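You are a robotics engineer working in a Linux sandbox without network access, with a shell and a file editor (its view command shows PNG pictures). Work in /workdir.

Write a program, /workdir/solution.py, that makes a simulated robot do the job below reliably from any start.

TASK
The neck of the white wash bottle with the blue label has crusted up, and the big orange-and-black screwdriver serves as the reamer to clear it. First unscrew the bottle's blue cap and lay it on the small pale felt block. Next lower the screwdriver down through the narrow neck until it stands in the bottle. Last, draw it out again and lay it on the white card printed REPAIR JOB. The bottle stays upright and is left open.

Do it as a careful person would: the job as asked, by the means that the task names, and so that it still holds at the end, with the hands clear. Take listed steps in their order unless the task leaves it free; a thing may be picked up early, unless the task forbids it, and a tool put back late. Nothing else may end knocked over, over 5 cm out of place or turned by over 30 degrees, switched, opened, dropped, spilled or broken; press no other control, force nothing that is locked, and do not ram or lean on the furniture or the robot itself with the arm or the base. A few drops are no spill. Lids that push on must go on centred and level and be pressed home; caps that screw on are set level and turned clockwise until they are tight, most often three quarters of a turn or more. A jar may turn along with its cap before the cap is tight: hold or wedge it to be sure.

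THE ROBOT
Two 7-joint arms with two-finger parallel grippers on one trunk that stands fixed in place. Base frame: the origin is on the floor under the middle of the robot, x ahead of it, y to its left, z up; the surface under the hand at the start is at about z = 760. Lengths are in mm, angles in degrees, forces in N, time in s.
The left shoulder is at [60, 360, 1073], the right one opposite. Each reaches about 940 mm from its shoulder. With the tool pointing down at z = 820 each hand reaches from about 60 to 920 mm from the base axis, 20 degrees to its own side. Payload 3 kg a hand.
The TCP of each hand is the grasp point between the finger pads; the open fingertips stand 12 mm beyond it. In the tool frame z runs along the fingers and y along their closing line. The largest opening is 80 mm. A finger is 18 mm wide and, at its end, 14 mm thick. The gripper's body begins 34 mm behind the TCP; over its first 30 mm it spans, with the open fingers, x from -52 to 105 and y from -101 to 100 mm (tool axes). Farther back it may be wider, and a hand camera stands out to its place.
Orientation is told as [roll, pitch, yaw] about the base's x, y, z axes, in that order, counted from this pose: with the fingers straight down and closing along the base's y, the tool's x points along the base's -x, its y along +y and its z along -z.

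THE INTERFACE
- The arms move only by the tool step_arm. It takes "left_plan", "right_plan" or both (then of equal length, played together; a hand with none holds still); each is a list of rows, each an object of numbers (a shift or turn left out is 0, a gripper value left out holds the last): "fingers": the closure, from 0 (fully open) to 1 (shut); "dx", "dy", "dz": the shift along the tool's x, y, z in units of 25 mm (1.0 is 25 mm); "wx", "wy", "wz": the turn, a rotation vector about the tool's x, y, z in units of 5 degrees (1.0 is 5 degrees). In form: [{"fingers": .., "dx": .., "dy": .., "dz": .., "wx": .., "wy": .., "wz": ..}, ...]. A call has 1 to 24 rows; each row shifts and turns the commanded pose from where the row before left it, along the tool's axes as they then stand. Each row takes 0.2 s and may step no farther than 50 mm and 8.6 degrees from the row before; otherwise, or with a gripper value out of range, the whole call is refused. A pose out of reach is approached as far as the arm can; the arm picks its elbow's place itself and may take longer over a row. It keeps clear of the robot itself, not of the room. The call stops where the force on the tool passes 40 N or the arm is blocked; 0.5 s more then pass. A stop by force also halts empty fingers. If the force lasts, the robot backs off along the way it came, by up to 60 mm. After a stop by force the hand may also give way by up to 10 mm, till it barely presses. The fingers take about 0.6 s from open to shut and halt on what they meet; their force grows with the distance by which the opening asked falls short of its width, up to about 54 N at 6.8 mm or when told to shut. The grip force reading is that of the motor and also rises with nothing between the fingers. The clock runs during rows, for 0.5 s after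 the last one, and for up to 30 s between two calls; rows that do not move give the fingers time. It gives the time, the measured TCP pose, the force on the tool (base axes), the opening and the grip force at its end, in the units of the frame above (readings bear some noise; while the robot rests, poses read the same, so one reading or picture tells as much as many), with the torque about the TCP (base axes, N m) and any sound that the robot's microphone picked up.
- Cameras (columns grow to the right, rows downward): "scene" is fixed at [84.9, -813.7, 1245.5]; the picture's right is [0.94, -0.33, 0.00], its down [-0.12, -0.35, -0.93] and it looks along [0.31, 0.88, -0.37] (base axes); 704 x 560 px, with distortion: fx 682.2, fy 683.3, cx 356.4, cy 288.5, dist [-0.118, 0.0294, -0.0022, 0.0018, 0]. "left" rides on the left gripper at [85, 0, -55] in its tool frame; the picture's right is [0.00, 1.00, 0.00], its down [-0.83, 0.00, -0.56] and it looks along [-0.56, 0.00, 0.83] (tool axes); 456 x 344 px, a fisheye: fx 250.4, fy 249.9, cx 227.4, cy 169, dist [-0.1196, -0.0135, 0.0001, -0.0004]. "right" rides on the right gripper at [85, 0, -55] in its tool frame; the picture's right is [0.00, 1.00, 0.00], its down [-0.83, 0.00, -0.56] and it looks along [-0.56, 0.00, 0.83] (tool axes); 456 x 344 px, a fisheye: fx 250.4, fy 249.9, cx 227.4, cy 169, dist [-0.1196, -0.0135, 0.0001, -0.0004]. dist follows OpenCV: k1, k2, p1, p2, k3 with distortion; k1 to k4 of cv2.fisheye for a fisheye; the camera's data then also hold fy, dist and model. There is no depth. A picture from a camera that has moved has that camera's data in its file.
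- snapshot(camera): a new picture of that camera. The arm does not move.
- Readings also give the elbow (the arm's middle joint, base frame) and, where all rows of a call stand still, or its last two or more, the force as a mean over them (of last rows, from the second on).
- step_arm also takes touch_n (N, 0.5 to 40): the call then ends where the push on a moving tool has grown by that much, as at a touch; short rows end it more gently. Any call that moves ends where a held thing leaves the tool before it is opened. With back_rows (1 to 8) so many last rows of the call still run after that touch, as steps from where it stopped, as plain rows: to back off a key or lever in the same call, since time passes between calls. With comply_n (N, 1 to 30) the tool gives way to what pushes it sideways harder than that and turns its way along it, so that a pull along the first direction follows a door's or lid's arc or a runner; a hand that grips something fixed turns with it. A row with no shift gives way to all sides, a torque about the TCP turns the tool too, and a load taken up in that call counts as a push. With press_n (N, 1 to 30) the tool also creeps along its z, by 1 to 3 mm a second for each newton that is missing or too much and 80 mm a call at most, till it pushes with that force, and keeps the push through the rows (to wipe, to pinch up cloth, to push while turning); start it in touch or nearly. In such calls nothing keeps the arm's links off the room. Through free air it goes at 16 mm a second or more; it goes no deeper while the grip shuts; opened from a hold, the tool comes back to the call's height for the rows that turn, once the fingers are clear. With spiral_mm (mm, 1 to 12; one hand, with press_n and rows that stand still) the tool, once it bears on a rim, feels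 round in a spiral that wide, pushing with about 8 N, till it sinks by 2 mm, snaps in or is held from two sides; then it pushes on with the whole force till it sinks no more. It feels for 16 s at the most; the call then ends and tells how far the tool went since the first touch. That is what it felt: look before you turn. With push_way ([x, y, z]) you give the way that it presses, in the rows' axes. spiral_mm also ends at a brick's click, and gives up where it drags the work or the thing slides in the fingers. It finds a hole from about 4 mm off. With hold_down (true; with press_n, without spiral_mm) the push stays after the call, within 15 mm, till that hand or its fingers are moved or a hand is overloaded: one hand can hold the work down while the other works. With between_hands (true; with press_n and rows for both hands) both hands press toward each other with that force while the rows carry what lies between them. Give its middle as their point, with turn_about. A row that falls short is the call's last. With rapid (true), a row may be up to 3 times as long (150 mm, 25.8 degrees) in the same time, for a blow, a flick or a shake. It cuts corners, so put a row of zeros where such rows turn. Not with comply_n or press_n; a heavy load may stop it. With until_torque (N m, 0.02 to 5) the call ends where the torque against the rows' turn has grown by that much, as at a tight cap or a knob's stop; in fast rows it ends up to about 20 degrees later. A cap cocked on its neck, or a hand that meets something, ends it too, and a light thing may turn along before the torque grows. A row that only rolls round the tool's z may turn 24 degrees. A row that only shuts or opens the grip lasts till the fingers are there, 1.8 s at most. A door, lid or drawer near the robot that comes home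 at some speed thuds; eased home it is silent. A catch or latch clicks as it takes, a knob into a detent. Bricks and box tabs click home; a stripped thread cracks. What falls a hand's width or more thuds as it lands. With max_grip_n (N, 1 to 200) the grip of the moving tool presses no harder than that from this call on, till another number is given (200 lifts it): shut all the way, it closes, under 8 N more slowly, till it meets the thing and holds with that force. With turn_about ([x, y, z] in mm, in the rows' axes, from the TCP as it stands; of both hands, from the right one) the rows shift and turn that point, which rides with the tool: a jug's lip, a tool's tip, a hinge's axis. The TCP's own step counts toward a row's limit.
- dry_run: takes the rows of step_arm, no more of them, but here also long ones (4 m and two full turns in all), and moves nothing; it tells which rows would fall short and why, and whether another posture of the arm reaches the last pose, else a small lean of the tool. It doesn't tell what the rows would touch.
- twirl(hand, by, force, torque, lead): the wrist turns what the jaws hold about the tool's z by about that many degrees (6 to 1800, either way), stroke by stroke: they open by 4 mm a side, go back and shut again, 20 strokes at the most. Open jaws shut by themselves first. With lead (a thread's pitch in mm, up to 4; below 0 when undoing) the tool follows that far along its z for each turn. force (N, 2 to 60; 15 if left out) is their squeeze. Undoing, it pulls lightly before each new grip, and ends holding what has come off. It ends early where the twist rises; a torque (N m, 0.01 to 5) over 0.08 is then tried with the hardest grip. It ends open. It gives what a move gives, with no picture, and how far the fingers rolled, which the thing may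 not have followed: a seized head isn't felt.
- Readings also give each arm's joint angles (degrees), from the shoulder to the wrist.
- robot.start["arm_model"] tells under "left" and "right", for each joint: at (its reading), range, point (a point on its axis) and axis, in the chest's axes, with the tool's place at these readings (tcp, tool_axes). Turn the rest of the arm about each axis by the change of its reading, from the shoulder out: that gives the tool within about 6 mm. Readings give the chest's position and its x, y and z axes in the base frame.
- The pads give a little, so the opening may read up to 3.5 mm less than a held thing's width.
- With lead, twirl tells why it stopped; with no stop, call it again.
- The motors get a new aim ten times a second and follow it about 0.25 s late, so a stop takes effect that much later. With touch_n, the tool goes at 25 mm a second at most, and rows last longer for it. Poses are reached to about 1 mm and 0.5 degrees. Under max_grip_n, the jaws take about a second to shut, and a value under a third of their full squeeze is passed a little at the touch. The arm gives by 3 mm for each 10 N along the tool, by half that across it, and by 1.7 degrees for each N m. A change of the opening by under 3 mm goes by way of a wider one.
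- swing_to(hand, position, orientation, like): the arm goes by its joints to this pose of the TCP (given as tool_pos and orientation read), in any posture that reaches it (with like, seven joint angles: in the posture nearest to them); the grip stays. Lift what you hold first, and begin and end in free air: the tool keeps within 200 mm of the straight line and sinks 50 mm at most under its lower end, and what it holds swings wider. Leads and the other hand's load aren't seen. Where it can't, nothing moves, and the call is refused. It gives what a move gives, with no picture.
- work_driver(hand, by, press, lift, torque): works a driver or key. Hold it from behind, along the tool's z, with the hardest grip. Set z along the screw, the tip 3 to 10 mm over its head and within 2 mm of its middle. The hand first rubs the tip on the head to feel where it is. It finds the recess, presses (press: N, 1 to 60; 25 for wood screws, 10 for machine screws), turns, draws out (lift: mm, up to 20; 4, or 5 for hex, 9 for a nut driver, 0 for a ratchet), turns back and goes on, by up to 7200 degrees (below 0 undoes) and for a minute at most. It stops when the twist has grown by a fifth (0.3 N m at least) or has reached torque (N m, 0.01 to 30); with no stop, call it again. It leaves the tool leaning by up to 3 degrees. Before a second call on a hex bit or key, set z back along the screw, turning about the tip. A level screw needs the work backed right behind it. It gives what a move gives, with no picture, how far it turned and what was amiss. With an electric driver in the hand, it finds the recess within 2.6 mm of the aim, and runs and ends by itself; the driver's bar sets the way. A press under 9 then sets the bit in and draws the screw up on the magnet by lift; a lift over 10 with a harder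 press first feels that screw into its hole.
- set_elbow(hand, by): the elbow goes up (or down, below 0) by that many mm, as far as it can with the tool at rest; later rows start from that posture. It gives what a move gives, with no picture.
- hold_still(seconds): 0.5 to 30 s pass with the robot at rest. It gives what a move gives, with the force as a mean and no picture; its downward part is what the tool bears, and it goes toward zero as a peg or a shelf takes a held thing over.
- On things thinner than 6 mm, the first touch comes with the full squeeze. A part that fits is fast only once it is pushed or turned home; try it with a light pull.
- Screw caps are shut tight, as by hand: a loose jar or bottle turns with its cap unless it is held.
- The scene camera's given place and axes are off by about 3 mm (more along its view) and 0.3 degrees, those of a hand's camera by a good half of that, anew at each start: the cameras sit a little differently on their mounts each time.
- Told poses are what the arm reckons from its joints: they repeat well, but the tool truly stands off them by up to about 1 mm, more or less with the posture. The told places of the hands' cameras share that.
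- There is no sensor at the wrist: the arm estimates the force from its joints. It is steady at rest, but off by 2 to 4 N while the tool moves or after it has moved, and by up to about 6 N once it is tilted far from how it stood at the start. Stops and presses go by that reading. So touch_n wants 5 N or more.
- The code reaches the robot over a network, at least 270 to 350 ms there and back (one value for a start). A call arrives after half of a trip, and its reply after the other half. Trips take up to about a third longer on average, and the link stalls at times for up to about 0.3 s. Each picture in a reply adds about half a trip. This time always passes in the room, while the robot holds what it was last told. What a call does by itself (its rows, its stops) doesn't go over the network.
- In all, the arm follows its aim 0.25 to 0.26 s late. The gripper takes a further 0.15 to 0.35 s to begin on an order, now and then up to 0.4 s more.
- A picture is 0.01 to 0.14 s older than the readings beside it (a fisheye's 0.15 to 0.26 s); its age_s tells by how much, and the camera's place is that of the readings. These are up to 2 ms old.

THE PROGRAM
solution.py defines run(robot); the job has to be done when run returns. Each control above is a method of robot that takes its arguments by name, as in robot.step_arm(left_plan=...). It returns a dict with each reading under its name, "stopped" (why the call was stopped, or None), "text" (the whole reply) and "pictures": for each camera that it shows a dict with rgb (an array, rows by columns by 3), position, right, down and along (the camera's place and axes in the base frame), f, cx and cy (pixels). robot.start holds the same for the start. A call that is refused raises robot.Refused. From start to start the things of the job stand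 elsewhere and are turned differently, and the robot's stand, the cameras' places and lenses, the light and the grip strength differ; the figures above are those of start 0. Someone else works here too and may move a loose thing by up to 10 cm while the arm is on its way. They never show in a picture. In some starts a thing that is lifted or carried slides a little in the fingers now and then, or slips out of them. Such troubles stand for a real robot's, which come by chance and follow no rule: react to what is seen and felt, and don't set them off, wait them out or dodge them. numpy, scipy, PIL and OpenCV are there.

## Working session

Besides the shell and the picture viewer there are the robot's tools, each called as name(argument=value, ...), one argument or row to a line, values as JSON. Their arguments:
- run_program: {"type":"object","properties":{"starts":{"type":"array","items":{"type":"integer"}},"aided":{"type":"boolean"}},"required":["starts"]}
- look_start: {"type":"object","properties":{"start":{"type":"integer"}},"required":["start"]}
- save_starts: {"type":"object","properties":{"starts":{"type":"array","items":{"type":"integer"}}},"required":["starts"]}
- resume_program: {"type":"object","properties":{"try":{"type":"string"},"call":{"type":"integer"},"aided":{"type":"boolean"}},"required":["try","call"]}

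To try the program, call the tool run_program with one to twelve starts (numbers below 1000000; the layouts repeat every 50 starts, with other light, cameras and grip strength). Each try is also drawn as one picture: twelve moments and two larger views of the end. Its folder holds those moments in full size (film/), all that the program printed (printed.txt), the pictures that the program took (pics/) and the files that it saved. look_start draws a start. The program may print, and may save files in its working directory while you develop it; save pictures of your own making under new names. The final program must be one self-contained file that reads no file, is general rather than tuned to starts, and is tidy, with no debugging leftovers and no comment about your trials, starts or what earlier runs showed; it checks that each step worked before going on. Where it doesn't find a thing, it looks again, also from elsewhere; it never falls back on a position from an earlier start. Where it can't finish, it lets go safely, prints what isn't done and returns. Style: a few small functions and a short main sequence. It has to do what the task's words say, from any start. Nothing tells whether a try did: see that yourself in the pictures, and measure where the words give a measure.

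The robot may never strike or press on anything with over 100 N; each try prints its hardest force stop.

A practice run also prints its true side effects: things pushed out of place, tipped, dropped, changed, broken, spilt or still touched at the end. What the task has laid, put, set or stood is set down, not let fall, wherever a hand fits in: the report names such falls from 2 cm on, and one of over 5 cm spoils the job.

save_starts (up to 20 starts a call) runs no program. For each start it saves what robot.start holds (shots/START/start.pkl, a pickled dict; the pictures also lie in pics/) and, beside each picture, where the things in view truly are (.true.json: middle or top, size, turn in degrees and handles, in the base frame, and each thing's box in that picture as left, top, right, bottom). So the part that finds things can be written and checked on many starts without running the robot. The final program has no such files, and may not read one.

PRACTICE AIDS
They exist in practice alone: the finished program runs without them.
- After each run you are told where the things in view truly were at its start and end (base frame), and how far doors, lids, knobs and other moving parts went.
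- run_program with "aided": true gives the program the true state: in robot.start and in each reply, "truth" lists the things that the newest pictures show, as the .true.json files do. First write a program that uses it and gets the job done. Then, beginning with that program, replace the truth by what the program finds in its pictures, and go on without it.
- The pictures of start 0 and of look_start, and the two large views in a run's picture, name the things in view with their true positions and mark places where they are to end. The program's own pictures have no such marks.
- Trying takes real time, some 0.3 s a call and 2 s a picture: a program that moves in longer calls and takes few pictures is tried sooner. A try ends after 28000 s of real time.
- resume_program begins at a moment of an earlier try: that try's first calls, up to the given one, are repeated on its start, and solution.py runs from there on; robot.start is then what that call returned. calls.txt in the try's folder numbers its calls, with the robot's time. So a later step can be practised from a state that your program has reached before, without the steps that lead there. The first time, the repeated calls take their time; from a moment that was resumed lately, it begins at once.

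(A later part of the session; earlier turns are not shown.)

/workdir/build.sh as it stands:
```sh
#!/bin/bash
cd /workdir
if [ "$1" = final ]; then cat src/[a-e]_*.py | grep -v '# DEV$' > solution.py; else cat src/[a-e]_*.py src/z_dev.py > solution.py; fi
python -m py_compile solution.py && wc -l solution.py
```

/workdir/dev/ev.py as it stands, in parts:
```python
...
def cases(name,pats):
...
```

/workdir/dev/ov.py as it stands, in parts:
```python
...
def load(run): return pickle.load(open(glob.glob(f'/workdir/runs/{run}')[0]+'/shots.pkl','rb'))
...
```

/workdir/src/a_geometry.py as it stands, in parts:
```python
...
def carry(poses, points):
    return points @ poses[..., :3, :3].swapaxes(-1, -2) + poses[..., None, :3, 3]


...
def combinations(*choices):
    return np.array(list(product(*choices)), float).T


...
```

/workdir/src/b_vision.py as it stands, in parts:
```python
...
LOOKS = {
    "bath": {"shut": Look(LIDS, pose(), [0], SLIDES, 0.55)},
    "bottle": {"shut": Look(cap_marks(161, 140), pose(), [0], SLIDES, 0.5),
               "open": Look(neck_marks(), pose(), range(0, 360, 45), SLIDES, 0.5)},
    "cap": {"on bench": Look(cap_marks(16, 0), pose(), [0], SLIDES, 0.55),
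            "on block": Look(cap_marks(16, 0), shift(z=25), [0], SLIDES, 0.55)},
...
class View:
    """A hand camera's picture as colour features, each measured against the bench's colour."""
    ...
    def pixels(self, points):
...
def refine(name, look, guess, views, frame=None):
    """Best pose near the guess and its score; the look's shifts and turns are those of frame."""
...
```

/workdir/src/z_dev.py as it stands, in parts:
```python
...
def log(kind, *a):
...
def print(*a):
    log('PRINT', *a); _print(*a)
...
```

View /workdir/start0/pics/000_scene.png

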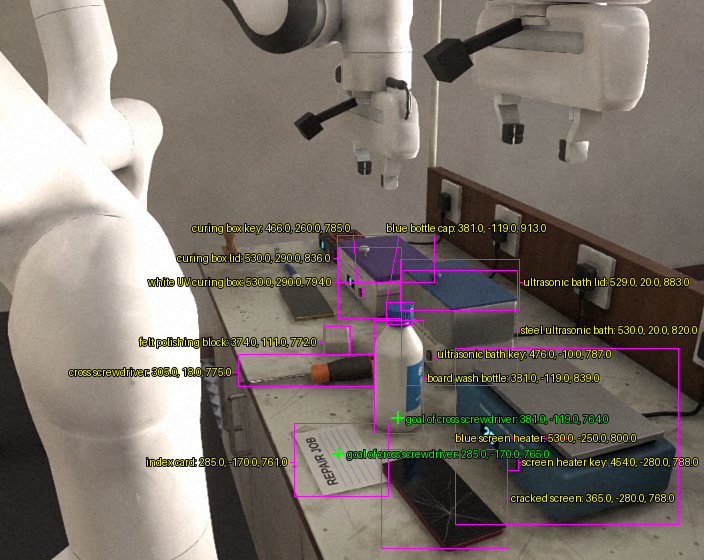

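```bash
cd /workdir && ls runs/013_start102 runs/013_start102/* | head -60; cat runs/013_start102/log.txt | cut -c1-170; cat dev/ov.py dev/sh.py dev/w2.py
```

```text
runs/013_start102/calls.txt
runs/013_start102/film.png
runs/013_start102/log.txt
runs/013_start102/printed.txt
runs/013_start102/shots.pkl
runs/013_start102/solution.py

runs/013_start102:
calls.txt
film
film.png
log.txt
pics
printed.txt
shots.pkl
solution.py

runs/013_start102/film:
00_0s.png
01_16s.png
02_29s.png
03_42s.png
04_93s.png
05_107s.png
06_130s.png
07_149s.png
08_166s.png
09_191s.png
10_215s.png
11_236s.png

runs/013_start102/pics:
000_left.json
000_left.png
000_right.json
000_right.png
000_scene.json
000_scene.png
004_left.json
004_left.png
006_left.json
006_left.png
013_right.json
013_right.png
018_left.json
018_left.png
024_left.json
024_left.png
036_left.json
036_left.png
044_left.json
044_left.png
046_left.json
046_left.png
053_left.json
053_left.png
058_left.json
058_left.png
061_left.json
061_left.png
  0.0 step unscrew_cap 0.00
  0.4 swing R [476 -472 1278] [-14 -25 -1 115 -0 85 -0] off 0.70 
  0.4 enter L cost 8.10 [567.3 200.0 1155.0 | -0 -167 -0] gap 388.94 links 73.18 [-4 3 21 101 3 89 16]
  0.5 swing L [567 200 1155] [-5 3 21 100 3 89 16] off 0.38 
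  0.5 look 0 L t 5.30
  0.6 recognise bath shut 0.31 [578.3 115.9 760.0 | 0 0 0] 1
  0.6    err [-1.7, -4.1, 0.0]
  1.1 enter L cost 6.92 [457.0 375.9 994.5 | -0 -142 -0] gap 135.62 links 73.18 [-10 4 8 124 -1 90 -1]
  1.1 swing L [457 376 994] [-13 4 12 124 -2 90 -1] off 4.05 
  1.1 look 1 L t 8.90
  1.3 recognise bottle shut 0.00 [324.6 135.9 760.0 | 0 0 0] 1
  1.3    err [-2.4, -6.1, 0.0]
  1.5 recognise block lying 0.26 [328.8 325.5 760.0 | 0 0 22] 1
  1.5    err [-0.2, -2.5, -0.0]
  2.7 recognise driver lying 0.04 [418.5 196.8 773.0 | -71 -72 -68] 1
  2.7    err [-1.5, -3.2, 0.0]
  4.1 recognise card lying 0.05 [329.2 -6.0 760.0 | 0 0 -82] 1
  4.1    err [-1.8, -3.0, 0.0]
  6.5 slide L [457 376 994] miss 0.97 0.14 [-14 4 12 125 -2 90 -1] F [-1 -1 -1] 
  6.5 swing L [476 472 1278] [-15 -25 0 115 0 85 0] off 0.10 
  6.5 enter R cost 4.79 [318.6 135.9 822.2 | 129 -0 125] gap 9.48 links 49.32 [50 49 34 121 -112 107 -22]
  6.5 swing R [474 -180 1086] [16 2 28 122 -47 98 -16] off 2.01 
  6.5 swing R [189 136 987] [51 28 52 129 -93 112 -32] off 0.28 
  6.6 look 2 R t 23.00
  6.7 recognise bottle shut 0.40 [329.5 140.1 760.0 | 0 0 0] 1
  6.7    err [2.5, -1.9, 0.0]
  6.7 slide R [269 140 822] miss 0.77 0.10 [55 50 36 120 -108 110 -21] F [2 -1 1] 
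  6.7 enter L cost 2.84 [324.6 135.9 919.5 | -0 -180 -0] gap 7.89 links 42.63 [18 -20 25 165 15 35 30]
  6.7 swing L [325 136 1030] [19 -36 21 157 14 58 29] off 0.33 
  6.7 look 3 L t 29.40
  6.8 recognise bottle shut 0.58 [325.9 138.7 760.0 | 0 0 0] 1
  6.8    err [-1.1, -3.3, 0.0]
  6.8 slide R [265 139 822] miss 0.67 0.03 [55 50 36 120 -107 110 -21] F [2 -2 -0] 
  6.8 slide R [320 139 822] miss 0.62 0.03 [51 49 33 120 -112 106 -23] F [2 -1 0] 
  6.8 grip right 59.00
  6.8 slide L [326 139 980] miss 0.34 0.17 [19 -30 22 161 15 48 29] F [-1 -1 0] 
  6.9 look 4 L t 36.30
  7.0 recognise bottle shut 0.57 [325.3 134.8 760.0 | 0 0 0] 1
  7.0    err [-1.7, -3.2, 0.0]
  7.0 slide L [325 135 980] miss 0.31 0.25 [21 -30 21 161 14 47 30] F [-0 -0 -1] 
  7.0 slide L [325 135 920] miss 0.67 0.37 [34 -19 7 165 4 34 37] F [-1 -0 0] 
  7.0 grip left 30.70
  7.0 twirl t: 86.8
left_tool_pos: [325.7, 138.3, 927.8]
left_orientation: [0.2, 0.0, -9.2]
left_wrist_force: [-0.5, 0.0, -1.7]
left_torque: [0.12, -0.21, -0.08]
left_gripper_width: 30.7
left_finger_force: 35.1
left_joint angles: [61.1, -22.1, -24.2, 164.3, -15.1, 37.1, 41.5]
left_elbow: [65.8, 419.0, 1393.9]
r 30.70
  7.0 slide L [326 138 998] miss 0.62 0.10 [60 -32 -20 160 -14 52 42] F [1 -0 -1] 
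  7.0 slide R [265 139 822] miss 1.18 0.15 [55 50 36 120 -107 110 -21] F [1 -1 -0] 
  7.0 slide R [189 136 987] miss 1.25 0.29 [52 28 51 129 -93 112 -31] F [1 -2 2] 
  7.1 look 5 L t 93.40
  7.2 recognise bottle open 0.65 [324.8 135.4 760.0 | 0 0 180] 1
  7.2    err [-2.2, -2.6, 0.0]
  7.2 step lay_cap 93.40
  8.6 swing L [465 291 1138] [22 -29 -10 138 -7 68 21] off 0.15 
  8.6 swing L [476 472 1278] [-15 -25 -0 115 0 85 -0] off 0.20 
  8.7 swing R [473 -179 1087] [18 2 26 122 -46 98 -16] off 0.50 
  8.7 swing R [476 -472 1278] [-14 -25 -0 115 -0 85 0] off 0.50 
  8.7 enter L cost 9.14 [330.5 325.3 801.3 | -12 -173 -1] gap 39.56 links 20.69 [-66 -56 101 165 84 59 -53]
  8.7 swing L [331 325 971] [-48 -67 59 165 50 80 -42] off 3.52 
  8.7 look 6 L t 106.60
  8.8 recognise block lying 0.55 [324.5 325.0 760.0 | 0 0 20] 1
  8.8    err [-4.5, -3.0, -0.0]
  8.8 slide L [326 325 876] miss 1.19 0.26 [-51 -57 78 170 66 64 -46] F [-0 -0 -0] 
  8.9 look 7 L t 108.80
  9.0 recognise block lying 0.59 [324.7 326.4 760.0 | 0 0 19] 1
  9.0    err [-4.3, -1.6, -0.0]
  9.0 slide L [326 326 876] miss 0.74 0.42 [-52 -56 78 169 65 64 -48] F [-0 -0 -1] 
  9.0 slide L [326 326 807] miss 0.45 0.07 [-65 -49 99 167 80 53 -54] F [-1 -1 -1] 
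  9.0 slide L [326 326 795] miss 5.58 0.07 [-67 -50 101 166 81 53 -55] F [-2 -2 2] stopped in row 7 (left hand): the force on the tool changed by as much as was asked; th
  9.0 lower left True -0.44
  9.0 slide L [326 326 891] miss 0.66 0.12 [-49 -58 74 170 62 66 -46] F [1 -1 -1] 
  9.0 look 8 L t 119.20
  9.1 recognise cap on block 0.50 [323.7 323.6 785.0 | 0 0 0] 1
  9.1    err [-2.3, -2.4, 0.0]
  9.1 step stand_driver 119.20
 11.7 enter L cost 11.58 [413.7 113.3 780.7 | -100 -100 -42] gap 5.84 links 61.66 [24 34 22 123 -44 72 -11]
 11.7 slide L [331 325 971] miss 0.75 0.43 [-47 -66 58 165 49 80 -41] F [-1 -1 -1] 
 11.7 swing L [336 209 1026] [-11 -28 41 145 7 83 -33] off 1.98 
 11.7 swing L [414 113 971] [21 9 28 125 -32 87 -26] off 0.60 
 11.7 look 9 L t 128.10
 12.0 recognise driver lying 0.33 [416.6 199.4 773.0 | -72 -71 -68] 1
 12.0    err [-3.4, -0.6, 0.0]
 12.0 slide L [411 116 861] miss 0.36 0.45 [22 22 25 126 -39 77 -17] F [-0 -0 1] 
 12.0 look 10 L t 130.50
 12.3 recognise driver lying 0.23 [416.8 199.3 773.0 | -72 -71 -68] 1
 12.3    err [-3.2, -0.7, 0.0]
 12.3 slide L [411 116 861] miss 1.13 0.20 [22 22 26 127 -39 77 -17] F [-1 -1 1] 
 12.3 slide L [411 116 781] miss 0.79 0.22 [24 34 22 124 -45 72 -11] F [0 -1 1] 
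 12.3 grip left 32.00
 12.4 slide L [411 116 971] miss 51.87 0.60 [21 14 27 127 -35 81 -22] F [-1 -1 1] stopped in row 7 (left hand): the held thing left the tool; the commanded pose is now th
 12.4 PRINT stand_driver: the driver slipped out of the left hand
 12.8 enter L cost 7.20 [376.6 185.9 1011.6 | -0 -162 -0] gap 85.21 links 72.94 [7 -19 18 145 13 71 16]
 12.9 swing L [377 186 1012] [7 -20 17 145 14 70 16] off 0.46 
 12.9 look 11 L t 142.60
 14.0 recognise driver lying 0.13 [424.1 193.9 773.0 | -78 -67 -74] 1
 14.0    err [-3.9, -4.1, 0.0]
 16.5 enter L cost 11.50 [416.1 175.0 775.0 | 135 115 -5] gap 4.14 links 36.89 [10 18 14 154 -5 7 -71]
 16.6 swing L [398 179 985] [9 -18 17 150 14 56 -33] off 1.51 
 16.6 swing L [416 175 965] [8 -17 19 154 14 42 -83] off 1.38 
 16.6 look 12 L t 151.10
 16.9 recognise driver lying 0.33 [423.8 199.2 773.0 | -79 -67 -75] 1
 16.9    err [-4.2, 1.2, 0.0]
 16.9 slide L [416 180 855] miss 0.57 0.27 [7 1 20 157 9 21 -82] F [-0 -1 1] 
 16.9 look 13 L t 153.50
 17.2 recognise driver lying 0.27 [423.6 200.3 773.0 | -78 -67 -74] 1
 17.2    err [-4.4, 2.3, 0.0]
 17.2 slide L [416 181 855] miss 0.62 0.28 [7 1 20 157 10 20 -82] F [-1 -1 -0] 
 17.3 slide L [416 181 775] miss 0.67 0.22 [11 18 13 155 -0 6 -75] F [-1 -2 1] 
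 17.3 grip left 25.50
 17.3 slide L [416 181 965] miss 1.68 0.59 [6 -18 20 154 15 43 -85] F [0 -1 -3] 
 17.7 enter L cost 1.83 [325.5 136.1 937.0 | 100 41 -102] gap 12.38 links 68.93 [-4 19 12 140 54 101 -161]
 17.8 swing L [417 181 1085] [7 -28 17 144 13 64 -84] off 1.33 
 17.8 swing L [325 136 1102] [-3 -4 9 142 60 117 -144] off 2.21 
 17.8 enter R cost 6.27 [438.3 21.9 1037.3 | -38 -91 -34] gap 46.79 links 73.09 [2 22 24 115 64 94 44]
 17.8 swing R [438 22 1037] [2 22 23 115 64 94 44] off 0.60 
 17.8 slide L [325 136 1059] miss 1.11 0.30 [-3 0 9 143 59 113 -149] F [2 1 -1] 
 17.8 look 14 R t 169.50
 18.0 recognise bottle open 0.55 [326.7 139.3 760.0 | 0 0 -45] 1
 18.0    err [-0.3, 1.3, 0.0]
 18.0 look 15 L t 169.50
 18.0 gauge L [318.2 133.2 1039.3 | -169 -63 2] 0.53 hold [20.3 -2.5 6.1 | 4 90 3] was [20.0 0.0 0.7 | 0 91 0]
 18.0    true {'centre': [323.0, 133.0, 1041.0], 'size': [204.0, 34.0, 31.0], 'yaw': 39.0, 'tilt': 88, 'foot_top_z': [938.0, 1144.0], 'handles': [[321.0, 132.0, 1097.0]]}
 18.0 slide L [332 142 1059] miss 0.85 0.43 [-4 -1 8 144 60 111 -150] F [1 -1 -3] 
 18.0 look 16 R t 171.70
 18.2 recognise bottle open 0.54 [326.7 139.4 760.0 | 0 0 -45] 1
 18.2    err [-0.3, 1.4, 0.0]
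 18.2 look 17 L t 171.70
 18.2 gauge L [327.9 140.3 1038.7 | 168 65 1] 0.44 hold [20.2 -2.6 5.2 | 6 90 5] was [20.3 -2.5 6.1 | 4 90 3]
 18.2    true {'centre': [332.0, 140.0, 1040.0], 'size': [204.0, 34.0, 31.0], 'yaw': 28.0, 'tilt': 86, 'foot_top_z': [938.0, 1143.0], 'handles': [[328.0, 138.0, 1097.0]]}
 18.3 slide L [332 142 1059] miss 0.63 0.52 [-4 -2 8 146 62 110 -149] F [0 0 -4] 
 18.3 slide L [332 142 943] miss 1.11 0.06 [-3 16 8 144 59 100 -162] F [1 -0 -2] 
 18.3 slide L [332 142 931] miss 3.82 0.07 [-3 17 8 143 58 99 -163] F [1 -0 -1] stopped in row 11 (left hand): the force on the tool changed by as much as was asked; the 
 18.3 lower left True -2.20
 18.3 slide L [362 182 937] miss 0.50 0.13 [-6 20 6 138 53 102 -162] F [2 -1 -2] 
 18.3 look 18 R t 187.00
 18.6 recognise driver standing 0.42 [328.8 136.3 917.0 | 164 -68 7] 1
 18.6    err [1.8, -1.7, -0.0]
 18.6 step lay_driver 187.00
 20.1 slide L [325 136 1102] miss 0.17 0.29 [-3 -5 9 142 60 117 -144] F [1 2 -0] 
 20.1 swing L [386 222 1107] [-9 -11 8 133 40 106 -96] off 1.63 
 20.1 swing L [449 340 1161] [-14 -18 6 124 20 96 -49] off 2.77 
 20.1 swing L [476 472 1278] [-15 -25 -0 115 -0 85 0] off 0.30 
 20.1 enter R cost 2.40 [325.8 139.8 966.8 | -43 -104 -29] gap 12.00 links 73.10 [16 21 30 123 69 67 43]
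 20.2 swing R [404 62 1037] [8 14 25 119 62 82 49] off 0.14 
 20.2 look 19 R t 200.80
 20.5 recognise driver standing 0.30 [328.6 136.7 917.0 | 165 -68 5] 1
 20.5    err [1.6, -1.3, 0.0]
 20.5 slide R [369 97 967] miss 0.85 0.41 [12 22 27 122 65 73 42] F [1 0 -0] 
 20.5 look 20 R t 203.00
 20.8 recognise driver standing 0.38 [330.2 135.8 917.0 | 164 -68 9] 1
 20.8    err [3.2, -2.2, 0.0]
 20.8 slide R [369 97 967] miss 0.88 0.62 [12 21 27 122 65 72 43] F [1 1 -0] 
 20.8 slide R [326 139 967] miss 0.59 0.22 [16 20 30 123 69 66 43] F [-0 2 -2] 
 20.8 grip right 28.90
 20.8 slide R [316 149 1101] miss 0.35 0.22 [15 6 32 121 71 75 56] F [1 1 -1] 
 21.0 enter R cost 3.13 [336.2 -55.4 777.6 | -130 113 14] gap 13.31 links 73.03 [25 20 25 153 41 1 -90]
 21.1 swing R [318 47 1073] [21 -12 24 134 46 66 -5] off 0.81 
 21.1 swing R [336 -55 1088] [25 -30 18 146 22 58 -68] off 0.19 
 21.1 swing R [336 -55 968] [27 -18 20 156 27 36 -73] off 0.46 
 21.1 look 21 R t 216.90
 21.4 recognise card lying 0.48 [330.8 -5.7 760.0 | 0 0 -83] 1
 21.4    err [-0.2, -2.7, 0.0]
 21.4 slide R [337 -55 858] miss 1.01 0.38 [29 2 21 157 31 15 -78] F [1 1 -0] 
 21.4 look 22 R t 219.20
 21.7 recognise card lying -0.01 [330.5 -6.4 760.0 | 0 0 -83] 1
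 21.7    TRUTH USED card [331.0 -3.0 760.0 | 0 0 -82] lying
 21.7 slide R [338 -52 858] miss 0.26 0.20 [28 2 21 156 32 16 -79] F [1 -1 -1] 
 21.7 slide R [338 -52 784] miss 0.91 0.36 [25 19 26 153 39 2 -88] F [1 0 1] 
 21.7 slide R [338 -52 772] miss 9.91 0.36 [25 20 26 153 39 1 -88] F [2 1 2] stopped in row 5 (right hand): the force on the tool changed by as much as was asked; the com
 21.7 lower right True 3.88
 21.7 slide R [338 -52 878] miss 0.48 0.43 [29 -2 20 157 29 19 -76] F [2 0 1] 
 21.7 look 23 R t 229.80
 22.0 recognise driver lying 0.34 [332.7 -5.0 773.0 | -64 -76 -61] 1
 22.0    err [2.7, -1.0, 0.0]
 22.2 recognise card lying 0.27 [330.5 -4.0 760.0 | 0 0 -83] 1
 22.2    err [-0.5, -1.0, 0.0]
 22.2 slide R [336 -55 968] miss 0.90 0.11 [28 -18 18 156 26 36 -72] F [2 0 1] 
 22.3 swing R [490 -208 1118] [7 -21 9 135 13 61 -36] off 0.30 
 22.3 swing R [476 -472 1278] [-14 -25 -0 115 -0 85 0] off 0.50 
 22.3 end 236.00
import os; os.environ['OPENBLAS_NUM_THREADS']='1'; os.environ['OMP_NUM_THREADS']='1'
import sys,pickle,glob; sys.path.insert(0,'/workdir/dev'); sys.path.insert(0,'/workdir')
import vis
import solution as S
from solution import *
import builtins; print=builtins.print
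S.log=lambda *a:None
f=S._f
def load(run): return pickle.load(open(glob.glob(f'/workdir/runs/{run}')[0]+'/shots.pkl','rb'))
def true_driver(t):
    c=np.array(t['centre']); z=c-t['handles'][0]; z/=length(z)
    x=np.cross(z,[0.3,1,0.2]); x/=length(x)
    return pose(c,np.c_[x,np.cross(z,x),z])
def draw(view,name,look,P,zoom=3,half=75,marks=True):
    seen=facing(P,view.eye) if name in OUTLINES else P
    W=carry(seen,look.marks[:,:6].reshape(-1,3)); u,v=view.pixels(W); ok=u>0
    c=np.array([(u[ok].min()+u[ok].max())/2,(v[ok].min()+v[ok].max())/2]) if ok.any() else np.array([228,170])
    M=np.array([[zoom,0,zoom*(half-c[0])],[0,zoom,zoom*(half-c[1])]])
    im=cv2.warpAffine(view.picture['rgb'],M,(int(2*half*zoom),int(2*half*zoom)),flags=cv2.INTER_CUBIC)
    q=(np.c_[u,v,1+0*u]@M.T).reshape(-1,2,2)
    ct=contrast(*[view.read(carry(seen[None],look.marks[:,k:k+3]),look.marks[:,6]) for k in (0,3)])[0]
    shows=look.marks[:,7]*np.sum((W[1::2]-W[::2])*(view.eye-W[::2]),-1)>=0
    if marks:
      for (a,b),k,o in zip(q,ct,ok.reshape(-1,2).all(1)&shows):
        if o: cv2.line(im,tuple(np.rint(a).astype(int)),tuple(np.rint(b).astype(int)),(int(255*(1-max(k,0))),int(255*max(k,0)),0),1)
    cv2.putText(im,f'{agreement(name,look,P[None],[view])[0]:.2f}',(3,15),0,.5,(255,255,0))
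    return im
if __name__=='__main__':
    ims=[]
    for run,i in (('011_start13',14),('011_start13',20),('011_start0',14),('011_start0',16)):
        s=load(run)[i]; v=View(s['pic']); L=LOOKS['driver']['lying']
        fit=[a[2] for a in s['asked'] if a[1]=='driver'][0]
        ims+=[draw(v,'driver',L,fit,2.2,100),draw(v,'driver',L,true_driver(s['truth']['driver']),2.2,100),draw(v,'bottle',LOOKS['bottle']['open'],shift(*s['truth']['bottle']['centre'][:2],BENCH),8.8,25,False)]
    vis.mosaic(ims,3,'/workdir/dev/o.png')
import sys,pickle; sys.path.insert(0,'/workdir/dev')
from vis import *
import glob
run=sys.argv[1]; d=glob.glob(f'/workdir/runs/{run}*')[0] if not run.startswith('/') else run
sh=pickle.load(open(d+'/shots.pkl','rb'))
idx=[int(a) for a in sys.argv[2:]] or range(len(sh))
ims=[]
for i in idx:
    im=sh[i]['pic']['rgb'].copy(); cv2.putText(im,str(i)+sh[i]['cam'][0],(3,18),0,.6,(255,255,0),2); ims.append(im)
mosaic(ims,min(3,len(ims)) if len(ims)<10 else 4,'/workdir/dev/o.png')
from plt import *
c=make(16); sh=pickle.load(open('/workdir/runs/013_start66/shots.pkl','rb')); s=sh[-1]
c.things=dict(s['things']); c.last=dict(c.things); c.states=dict(s['states'])
for n,t in c.things.items(): print(n,f(t))
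for along,pitch in ((15,81),(35,81),(55,81),(75,81),(15,-81),(55,-81)):
    hold=driver_holds(along,pitch,1)[0]; w=driver_shifts(c,hold); ok=np.isfinite(w.costs)
    pl=Planner(c.arms[0],SPAN,Load('driver',hold),'bench')
    print(along,pitch,ok.sum(),np.round(pl.hand_gap(w.routes[ok,2])),next(pl.plans(w.routes,w.costs),None) is not None)
```

```bash
cd /workdir && ./build.sh && cd dev && time python ev.py block '01[1-3]_*'
```

```text
1195 solution.py
block confirm lying n 40 40 true [0.   0.51 0.67 0.8 ] false [0.43 0.5  0.54 0.55] missed 1 beaten 1 err [ 3.7  5.3 12.1]
block search lying n 51 38 true [0.53 0.57 0.64 0.78] false [0.48 0.52 0.55 0.57] missed 1 beaten 0 err [ 3.   5.4 10.3]
real	0m13.134s
user	0m20.999s
sys	0m0.633s
```

View /workdir/dev/o.png

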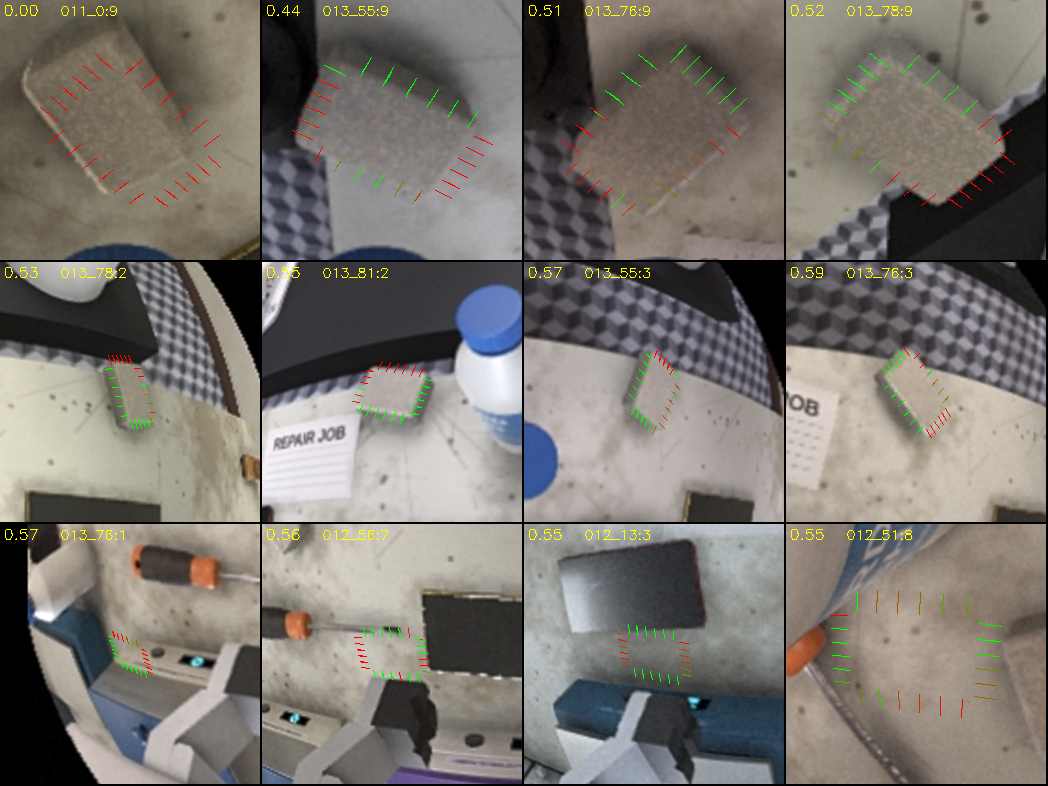

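```bash
cd /workdir/dev && cat > s1.py <<'E'
from ev import *
import matplotlib; matplotlib.use('Agg'); import matplotlib.pyplot as P
E
python -c "import matplotlib; print(matplotlib.__version__)"; python -c "import sklearn; print(sklearn.__version__)"; cat > s1.py <<'E'
from ev import *
C=[c for c in cases('block',['01[1-3]_*']) if c['vis']>0.9 and (c['kind']=='confirm' or c['off']<42)]
rows=[]
for c in C:
    v=View(c['pic'],None); rgb=c['pic']['rgb'].astype(np.float32)
    logs=np.log(cv2.GaussianBlur(rgb,(0,0),0.8)+6)
    palm, middle = logs[-10:, 200:256].reshape(-1, 3), logs[60:230, 90:370].reshape(-1, 3)
    greys = np.vstack([palm, middle[np.ptp(middle - np.median(palm, 0), axis=1) < 0.25]])
    logs -= np.median(greys[greys[:, 1] >= np.median(greys[:, 1])], 0)
    r,g,b=cv2.split(logs); warm,pink=r-b,(r+b)/2-g
    g0=np.log(rgb.mean(2)+6); tex=cv2.GaussianBlur(abs(cv2.GaussianBlur(g0,(0,0),0.8)-cv2.GaussianBlur(g0,(0,0),2.0)),(0,0),1.5)
    P,sc=refine('block',LOOKS['block']['lying'],c['at'],[v])
    def samp(pts):
        u,w=v.pixels(carry(P,pts)); ok=u>0; u,w=np.rint(u[ok]).astype(int).clip(0,455),np.rint(w[ok]).astype(int)
        return [np.median(m[w,u]) for m in (warm,pink,g,tex)]
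    x,y=combinations(np.linspace(-22,22,12),np.linspace(-13,13,8)); top=samp(np.c_[x,y,25+0*x])
    a=np.linspace(0,6.28,60); ring=samp(np.c_[65*np.cos(a),55*np.sin(a),0*a])
    print(c['run'],c['i'],c['kind'][:4],'far %.0f'%c['far'],'sc %.2f'%sc,'top',np.round(top,3),'d',np.round(np.subtract(top,ring),3))
E
python s1.py
```

```text
011_0 1 sear far 348 sc 0.86 top [ 0.059  0.001 -0.146  0.01 ] d [ 0.041  0.004 -0.102  0.002]
011_0 2 sear far 305 sc 0.95 top [ 0.063 -0.003 -0.168  0.013] d [ 0.048 -0.001 -0.128  0.005]
011_0 3 sear far 376 sc 0.79 top [ 0.066 -0.002 -0.207  0.009] d [ 0.036  0.006 -0.058 -0.001]
011_0 8 conf far 255 sc 0.94 top [ 0.035  0.008 -0.156  0.012] d [ 0.032  0.007 -0.13   0.003]
011_0 9 conf far 169 sc 0.00 top [ 0.276 -0.187  0.307  0.014] d [ 0.029  0.008 -0.074  0.006]
011_13 1 sear far 321 sc 0.89 top [ 0.046  0.002 -0.098  0.006] d [ 0.055  0.001 -0.119 -0.004]
011_13 2 sear far 349 sc 0.84 top [ 0.048  0.003 -0.113  0.008] d [ 0.048  0.005 -0.095 -0.004]
011_13 8 conf far 254 sc 1.00 top [ 0.041 -0.002 -0.025  0.011] d [ 0.048  0.005 -0.079  0.   ]
011_13 9 conf far 168 sc 0.84 top [ 0.056 -0.001 -0.084  0.013] d [ 0.048  0.003 -0.105  0.004]
012_13 1 sear far 321 sc 0.89 top [ 0.048  0.003 -0.1    0.007] d [ 0.056  0.    -0.129 -0.003]
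012_13 2 sear far 350 sc 0.81 top [ 0.048  0.004 -0.108  0.008] d [ 0.049  0.006 -0.094 -0.003]
012_13 8 conf far 255 sc 0.95 top [ 0.058 -0.007 -0.06   0.012] d [ 0.056  0.005 -0.16   0.002]
012_13 9 conf far 168 sc 0.80 top [ 0.069  0.001 -0.207  0.013] d [ 0.061  0.004 -0.24   0.004]
012_51 1 sear far 341 sc 0.69 top [ 0.043  0.003 -0.095  0.007] d [ 0.044  0.003 -0.172 -0.   ]
012_51 2 sear far 313 sc 0.80 top [ 0.051  0.002 -0.17   0.009] d [ 0.052  0.002 -0.169  0.002]
012_51 7 conf far 253 sc 0.90 top [ 0.063  0.001 -0.121  0.011] d [ 0.059  0.002 -0.156  0.006]
012_51 8 conf far 167 sc 0.87 top [ 0.068  0.005 -0.13   0.012] d [ 0.06   0.008 -0.156  0.006]
012_52 1 sear far 309 sc 0.78 top [ 0.042  0.005 -0.067  0.01 ] d [ 0.045  0.004 -0.071 -0.004]
012_52 2 sear far 335 sc 0.92 top [ 0.043  0.004 -0.245  0.007] d [ 0.041  0.006 -0.043 -0.009]
012_53 1 sear far 326 sc 0.69 top [ 0.058  0.003 -0.108  0.008] d [ 0.065  0.    -0.141  0.001]
012_53 2 sear far 396 sc 0.65 top [ 0.063  0.001 -0.273  0.01 ] d [ 0.052  0.008 -0.136  0.001]
012_53 7 conf far 253 sc 0.83 top [ 0.057  0.004 -0.146  0.013] d [ 0.06   0.005 -0.157  0.005]
012_53 8 conf far 166 sc 0.57 top [ 0.06   0.005 -0.222  0.013] d [ 0.055  0.005 -0.239  0.007]
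012_54 2 sear far 342 sc 0.81 top [ 0.042  0.003 -0.12   0.008] d [ 0.067 -0.011 -0.102 -0.009]
012_54 7 conf far 254 sc 0.87 top [ 0.075 -0.005 -0.143  0.009] d [ 0.056  0.001 -0.134 -0.002]
012_54 8 conf far 166 sc 0.77 top [ 0.081 -0.007 -0.197  0.011] d [ 0.057  0.002 -0.114  0.002]
012_56 2 sear far 361 sc 0.62 top [0.035 0.007 0.007 0.007] d [ 0.044  0.007 -0.103 -0.005]
012_56 3 sear far 304 sc 0.85 top [ 0.039  0.004 -0.08   0.011] d [ 0.044  0.003 -0.068  0.001]
012_56 4 sear far 347 sc 0.78 top [ 0.063  0.001 -0.296  0.008] d [ 0.057  0.002 -0.101 -0.006]
012_56 8 sear far 323 sc 0.81 top [ 0.034  0.004 -0.012  0.008] d [ 0.045  0.004 -0.075 -0.002]
012_56 13 conf far 253 sc 0.91 top [ 0.065 -0.009 -0.044  0.011] d [ 0.056  0.002 -0.079  0.   ]
012_56 14 conf far 166 sc 0.77 top [ 0.056  0.003 -0.106  0.012] d [ 0.052  0.007 -0.081  0.004]
013_102 1 sear far 323 sc 0.76 top [ 0.052  0.    -0.074  0.006] d [ 0.056  0.001 -0.09  -0.005]
013_102 6 conf far 262 sc 0.90 top [ 0.057  0.002 -0.182  0.01 ] d [ 0.056  0.002 -0.124 -0.002]
013_102 7 conf far 175 sc 0.94 top [ 0.065  0.005 -0.248  0.011] d [ 0.057  0.004 -0.152  0.001]
013_55 1 sear far 328 sc 0.61 top [ 0.033  0.006 -0.028  0.007] d [ 0.043  0.004 -0.113 -0.002]
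013_55 2 sear far 313 sc 0.78 top [ 0.039  0.004 -0.1    0.007] d [ 0.049  0.003 -0.067 -0.001]
013_55 3 sear far 388 sc 0.56 top [ 0.046  0.005 -0.148  0.007] d [ 0.043  0.007 -0.057 -0.004]
013_55 8 conf far 253 sc 0.68 top [ 0.047  0.004 -0.092  0.01 ] d [ 0.05   0.003 -0.114  0.001]
013_55 9 conf far 168 sc 0.44 top [ 0.053  0.003 -0.161  0.011] d [ 0.054  0.003 -0.168  0.004]
013_58 1 sear far 305 sc 0.80 top [ 0.041  0.005 -0.156  0.009] d [ 0.057  0.002 -0.035  0.   ]
013_58 2 sear far 352 sc 0.74 top [ 0.055  0.004 -0.343  0.009] d [ 0.054  0.002 -0.074 -0.002]
013_58 8 conf far 252 sc 0.74 top [ 0.063  0.001 -0.151  0.009] d [ 0.061  0.001 -0.094  0.001]
013_58 9 conf far 169 sc 0.68 top [ 0.065  0.004 -0.148  0.01 ] d [ 0.062  0.003 -0.141  0.003]
013_66 1 sear far 317 sc 0.89 top [ 0.048  0.004 -0.126  0.007] d [ 0.055  0.003 -0.134  0.001]
013_66 2 sear far 374 sc 0.79 top [ 0.049  0.004 -0.215  0.006] d [ 0.045  0.007 -0.071 -0.001]
013_66 8 conf far 252 sc 0.88 top [ 0.053  0.003 -0.152  0.01 ] d [ 0.054  0.006 -0.208  0.004]
013_66 9 conf far 167 sc 0.70 top [ 0.057  0.006 -0.17   0.011] d [ 0.052  0.009 -0.223  0.007]
013_68 1 sear far 327 sc 0.84 top [ 0.042 -0.002 -0.018  0.009] d [ 0.061 -0.004 -0.086 -0.001]
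013_68 6 conf far 261 sc 0.92 top [ 0.051  0.004 -0.112  0.012] d [ 0.051  0.007 -0.089 -0.001]
013_68 7 conf far 175 sc 0.88 top [ 0.057  0.003 -0.127  0.012] d [ 0.045  0.002 -0.011  0.   ]
013_70 2 sear far 347 sc 0.62 top [ 0.047  0.002 -0.123  0.008] d [ 0.048  0.003 -0.    -0.011]
013_70 3 sear far 308 sc 0.89 top [ 0.053  0.001 -0.119  0.011] d [ 0.048  0.001  0.008 -0.007]
013_70 8 conf far 254 sc 0.98 top [ 0.059  0.002 -0.193  0.012] d [ 0.052  0.     0.012 -0.002]
013_70 9 conf far 169 sc 0.99 top [ 0.058  0.008 -0.227  0.014] d [0.045 0.006 0.036 0.003]
013_76 1 sear far 351 sc 0.62 top [ 0.046  0.003 -0.056  0.008] d [ 0.044  0.004 -0.072 -0.009]
013_76 2 sear far 306 sc 0.70 top [ 0.06   0.003 -0.13   0.011] d [ 0.055  0.001 -0.089 -0.001]
013_76 3 sear far 358 sc 0.53 top [ 0.048  0.002 -0.101  0.007] d [ 0.041  0.005 -0.04  -0.01 ]
013_76 8 conf far 254 sc 0.66 top [ 0.054 -0.    -0.051  0.01 ] d [ 0.053  0.003 -0.082 -0.001]
013_76 9 conf far 168 sc 0.51 top [ 0.056 -0.002 -0.193  0.011] d [ 0.046  0.004 -0.191  0.001]
013_76 10 conf far 255 sc 0.70 top [ 0.049  0.    -0.038  0.011] d [ 0.055  0.001 -0.064 -0.003]
013_76 11 conf far 169 sc 0.49 top [ 0.053  0.001 -0.187  0.011] d [ 0.045  0.005 -0.177  0.   ]
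013_78 1 sear far 339 sc 0.64 top [ 0.056 -0.    -0.303  0.008] d [ 0.065 -0.001 -0.103 -0.004]
013_78 2 sear far 420 sc 0.53 top [ 0.055  0.002 -0.368  0.012] d [ 0.06   0.001 -0.095 -0.001]
013_78 8 conf far 250 sc 0.68 top [ 0.07  -0.006 -0.145  0.011] d [ 0.054  0.005 -0.137  0.   ]
013_78 9 conf far 164 sc 0.54 top [ 0.062  0.004 -0.175  0.012] d [ 0.064  0.005 -0.175  0.004]
013_81 2 sear far 370 sc 0.55 top [ 0.047  0.004 -0.173  0.009] d [ 0.062 -0.008 -0.129 -0.015]
013_81 3 sear far 306 sc 0.62 top [ 0.048  0.004 -0.144  0.01 ] d [ 0.049  0.    -0.083 -0.014]
013_81 8 conf far 254 sc 0.79 top [ 0.055 -0.    -0.091  0.01 ] d [ 0.051 -0.003 -0.074 -0.016]
013_81 9 conf far 170 sc 0.67 top [ 0.058  0.003 -0.128  0.01 ] d [ 0.06  -0.    -0.078 -0.007]
013_82 1 sear far 309 sc 0.92 top [ 0.07  -0.    -0.309  0.009] d [ 0.074  0.001 -0.181  0.001]
013_82 2 sear far 388 sc 0.70 top [ 0.069 -0.    -0.378  0.007] d [ 0.068  0.001 -0.185 -0.001]
013_82 8 conf far 269 sc 0.89 top [ 0.076 -0.002 -0.138  0.013] d [ 0.074 -0.001 -0.168  0.004]
013_82 9 conf far 180 sc 0.65 top [ 0.078  0.002 -0.224  0.013] d [ 0.079  0.001 -0.171  0.005]
013_82 10 conf far 270 sc 0.91 top [ 0.075 -0.001 -0.136  0.013] d [ 0.073 -0.001 -0.157  0.003]
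013_82 11 conf far 180 sc 0.70 top [ 0.078  0.001 -0.215  0.013] d [ 0.08   0.    -0.167  0.005]
013_82 12 conf far 271 sc 0.91 top [ 0.075 -0.001 -0.14   0.013] d [ 0.072  0.002 -0.157  0.004]
013_82 13 conf far 181 sc 0.67 top [ 0.077  0.002 -0.222  0.013] d [ 0.078  0.001 -0.165  0.004]Traceback (most recent call last):
  File "<string>", line 1, in <module>
    import matplotlib; print(matplotlib.__version__)
    ^^^^^^^^^^^^^^^^^
ModuleNotFoundError: No module named 'matplotlib'
Traceback (most recent call last):
  File "<string>", line 1, in <module>
    import sklearn; print(sklearn.__version__)
    ^^^^^^^^^^^^^^
ModuleNotFoundError: No module named 'sklearn'
```

```bash
cd /workdir/dev && cat > s2.py <<'E'
from ev import *
for run in ('011_start0','013_start76','013_start82'):
  for i,s in enumerate(load(run)):
    rgb=s['pic']['rgb'].astype(np.float32)
    logs=np.log(cv2.GaussianBlur(rgb,(0,0),0.8)+6)
    palm, middle = logs[-10:, 200:256].reshape(-1, 3), logs[60:230, 90:370].reshape(-1, 3)
    greys = np.vstack([palm, middle[np.ptp(middle - np.median(palm, 0), axis=1) < 0.25]])
    ref=np.median(greys[greys[:, 1] >= np.median(greys[:, 1])], 0); p=np.median(palm,0)
    ch=lambda v:np.round([v[0]-v[2],(v[0]+v[2])/2-v[1],v[1]],2)
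    print(run,i,s['cam'],'palm',ch(p),'ref',ch(ref),len(greys))
E
python s2.py; python sh.py 011_start0 8 9 10
```

```text
011_start0 0 left palm [ 0.19 -0.02  4.94] ref [ 0.17 -0.04  4.98] 30621
011_start0 1 left palm [ 0.16 -0.02  5.15] ref [ 0.16 -0.04  5.2 ] 47799
011_start0 2 left palm [ 0.19 -0.03  5.06] ref [ 0.16 -0.04  5.2 ] 47376
011_start0 3 left palm [ 0.17 -0.02  5.03] ref [ 0.15 -0.04  5.15] 47152
011_start0 4 left palm [ 0.07 -0.01  5.47] ref [ 0.12 -0.02  5.01] 31972
011_start0 5 right palm [ 0.16 -0.01  5.15] ref [ 0.16 -0.03  4.9 ] 44853
011_start0 6 right palm [ 0.16 -0.02  5.06] ref [ 0.14 -0.02  4.89] 43475
011_start0 7 right palm [ 0.37 -0.02  4.49] ref [ 0.17 -0.03  4.93] 28386
011_start0 8 right palm [ 0.29 -0.    4.12] ref [ 0.21 -0.05  4.89] 46239
011_start0 9 right palm [-0.13  0.24  4.35] ref [-0.03  0.15  4.45] 593
011_start0 10 right palm [0.   0.18 4.3 ] ref [-0.04  0.08  4.46] 896
011_start0 11 left palm [ 0.19 -0.02  4.97] ref [ 0.19 -0.04  4.99] 44789
011_start0 12 left palm [ 0.18 -0.03  4.95] ref [ 0.19 -0.05  4.92] 44928
011_start0 13 right palm [ 0.15 -0.02  5.  ] ref [ 0.21 -0.04  4.82] 46727
011_start0 14 right palm [ 0.15 -0.02  5.02] ref [ 0.21 -0.04  4.91] 45782
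011_start0 15 right palm [ 0.15 -0.02  5.06] ref [ 0.17 -0.02  4.97] 45743
011_start0 16 right palm [ 0.15 -0.02  5.1 ] ref [ 0.2  -0.04  4.98] 45306
011_start0 17 right palm [ 0.15 -0.02  5.  ] ref [ 0.2  -0.03  4.89] 45675
011_start0 18 right palm [ 0.15 -0.02  5.01] ref [ 0.21 -0.04  4.87] 46040
011_start0 19 left palm [ 0.11 -0.01  5.43] ref [ 0.19 -0.04  4.82] 41450
011_start0 20 left palm [ 0.   -0.    5.56] ref [ 0.15 -0.03  5.25] 40840
011_start0 21 left palm [ 0.11 -0.01  5.44] ref [ 0.17 -0.04  4.92] 45907
013_start76 0 left palm [0.07 0.02 5.04] ref [ 0.13 -0.01  5.08] 33966
013_start76 1 left palm [0.05 0.02 5.09] ref [ 0.13 -0.01  5.21] 47454
013_start76 2 left palm [0.05 0.02 4.99] ref [ 0.12 -0.01  5.19] 47255
013_start76 3 left palm [0.03 0.02 5.12] ref [ 0.12 -0.01  5.28] 47276
013_start76 4 left palm [0.   0.02 5.45] ref [0.08 0.   4.95] 31138
013_start76 5 right palm [-0.01  0.04  5.42] ref [0.09 0.03 4.79] 44547
013_start76 6 right palm [-0.01  0.04  5.46] ref [0.09 0.03 4.88] 43606
013_start76 7 right palm [0.07 0.04 4.87] ref [0.13 0.02 5.  ] 42372
013_start76 8 right palm [0.12 0.03 4.84] ref [0.17 0.01 4.95] 46719
013_start76 9 right palm [0.11 0.03 4.77] ref [0.16 0.01 4.81] 47357
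013_start76 10 right palm [0.11 0.04 4.75] ref [0.18 0.01 4.87] 46691
013_start76 11 right palm [0.11 0.03 4.85] ref [0.16 0.01 4.89] 47295
013_start76 12 right palm [0.12 0.03 4.78] ref [0.16 0.01 4.85] 46009
013_start76 13 left palm [0.07 0.02 4.78] ref [ 0.13 -0.01  5.03] 40633
013_start76 14 left palm [0.07 0.02 4.86] ref [ 0.14 -0.01  5.05] 45588
013_start76 15 right palm [0.08 0.04 4.85] ref [0.12 0.02 4.84] 32852
013_start76 16 left palm [-0.02  0.03  5.15] ref [0.04 0.01 5.37] 30835
013_start76 17 right palm [0.08 0.04 4.76] ref [0.12 0.02 4.75] 32895
013_start76 18 left palm [0.03 0.03 4.91] ref [0.05 0.02 5.28] 31749
013_start76 19 right palm [0.08 0.04 4.89] ref [0.14 0.02 4.96] 38049
013_start76 20 left palm [0.1  0.02 5.26] ref [ 0.1  -0.    5.07] 44639
013_start76 21 left palm [0.11 0.01 5.32] ref [ 0.1  -0.    5.16] 41569
013_start76 22 left palm [0.03 0.03 5.04] ref [ 0.11 -0.    5.14] 39666
013_start76 23 left palm [0.07 0.03 4.72] ref [ 0.11 -0.    4.99] 40392
013_start76 24 left palm [0.05 0.01 4.85] ref [ 0.11 -0.    4.96] 46160
013_start82 0 left palm [ 0.11 -0.01  4.83] ref [ 0.1  -0.04  5.17] 32965
013_start82 1 left palm [ 0.1  -0.01  4.74] ref [ 0.11 -0.04  5.15] 47541
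013_start82 2 left palm [ 0.12 -0.01  4.75] ref [ 0.1  -0.04  5.22] 45859
013_start82 3 left palm [ 0.1  -0.01  4.85] ref [ 0.1  -0.04  5.3 ] 46048
013_start82 4 left palm [ 0.02 -0.01  5.45] ref [ 0.11 -0.03  5.18] 41151
013_start82 5 right palm [ 0.13 -0.01  4.93] ref [ 0.1  -0.02  5.23] 45517
013_start82 6 right palm [ 0.12 -0.01  4.82] ref [ 0.09 -0.02  5.2 ] 44080
013_start82 7 right palm [ 0.11 -0.01  4.83] ref [ 0.11 -0.03  5.17] 46356
013_start82 8 right palm [ 0.14 -0.02  4.84] ref [ 0.12 -0.03  5.05] 47259
013_start82 9 right palm [ 0.15 -0.02  4.83] ref [ 0.12 -0.03  5.08] 47002
013_start82 10 right palm [ 0.14 -0.02  4.9 ] ref [ 0.12 -0.03  5.11] 47212
013_start82 11 right palm [ 0.15 -0.02  4.84] ref [ 0.12 -0.03  5.09] 46990
013_start82 12 right palm [ 0.14 -0.02  4.8 ] ref [ 0.12 -0.03  5.01] 47200
013_start82 13 right palm [ 0.15 -0.02  4.83] ref [ 0.12 -0.03  5.08] 47003
013_start82 14 right palm [ 0.15 -0.02  4.81] ref [ 0.12 -0.03  5.05] 46129
013_start82 15 left palm [ 0.06 -0.01  4.8 ] ref [ 0.11 -0.04  5.1 ] 45953
013_start82 16 left palm [ 0.09 -0.02  4.85] ref [ 0.11 -0.04  5.11] 45358
013_start82 17 right palm [ 0.1  -0.02  5.05] ref [ 0.09 -0.01  5.2 ] 45681
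013_start82 18 left palm [ 0.04 -0.01  5.34] ref [ 0.12 -0.02  5.  ] 35711
013_start82 19 right palm [ 0.1  -0.01  5.05] ref [ 0.09 -0.02  5.2 ] 45556
013_start82 20 left palm [ 0.04 -0.01  5.42] ref [ 0.11 -0.02  5.06] 35708
013_start82 21 right palm [ 0.11 -0.01  4.82] ref [ 0.08 -0.01  5.11] 43955
013_start82 22 left palm [ 0.03 -0.01  5.47] ref [ 0.11 -0.02  5.09] 35605
013_start82 23 right palm [ 0.11 -0.02  4.8 ] ref [ 0.08 -0.01  5.09] 43964
013_start82 24 left palm [ 0.03 -0.01  5.39] ref [ 0.11 -0.02  4.99] 35575
013_start82 25 right palm [ 0.11 -0.01  4.81] ref [ 0.08 -0.01  5.15] 46073
013_start82 26 left palm [ 0.03 -0.01  5.4 ] ref [ 0.12 -0.02  4.9 ] 44514
013_start82 27 left palm [ 0.04 -0.01  5.41] ref [ 0.1  -0.01  4.88] 42825
013_start82 28 left palm [ 0.14 -0.01  4.66] ref [ 0.14 -0.04  5.02] 39569
013_start82 29 left palm [ 0.13 -0.02  4.77] ref [ 0.09 -0.03  5.09] 39716
013_start82 30 left palm [ 0.11 -0.03  4.82] ref [ 0.11 -0.03  4.97] 45719
```

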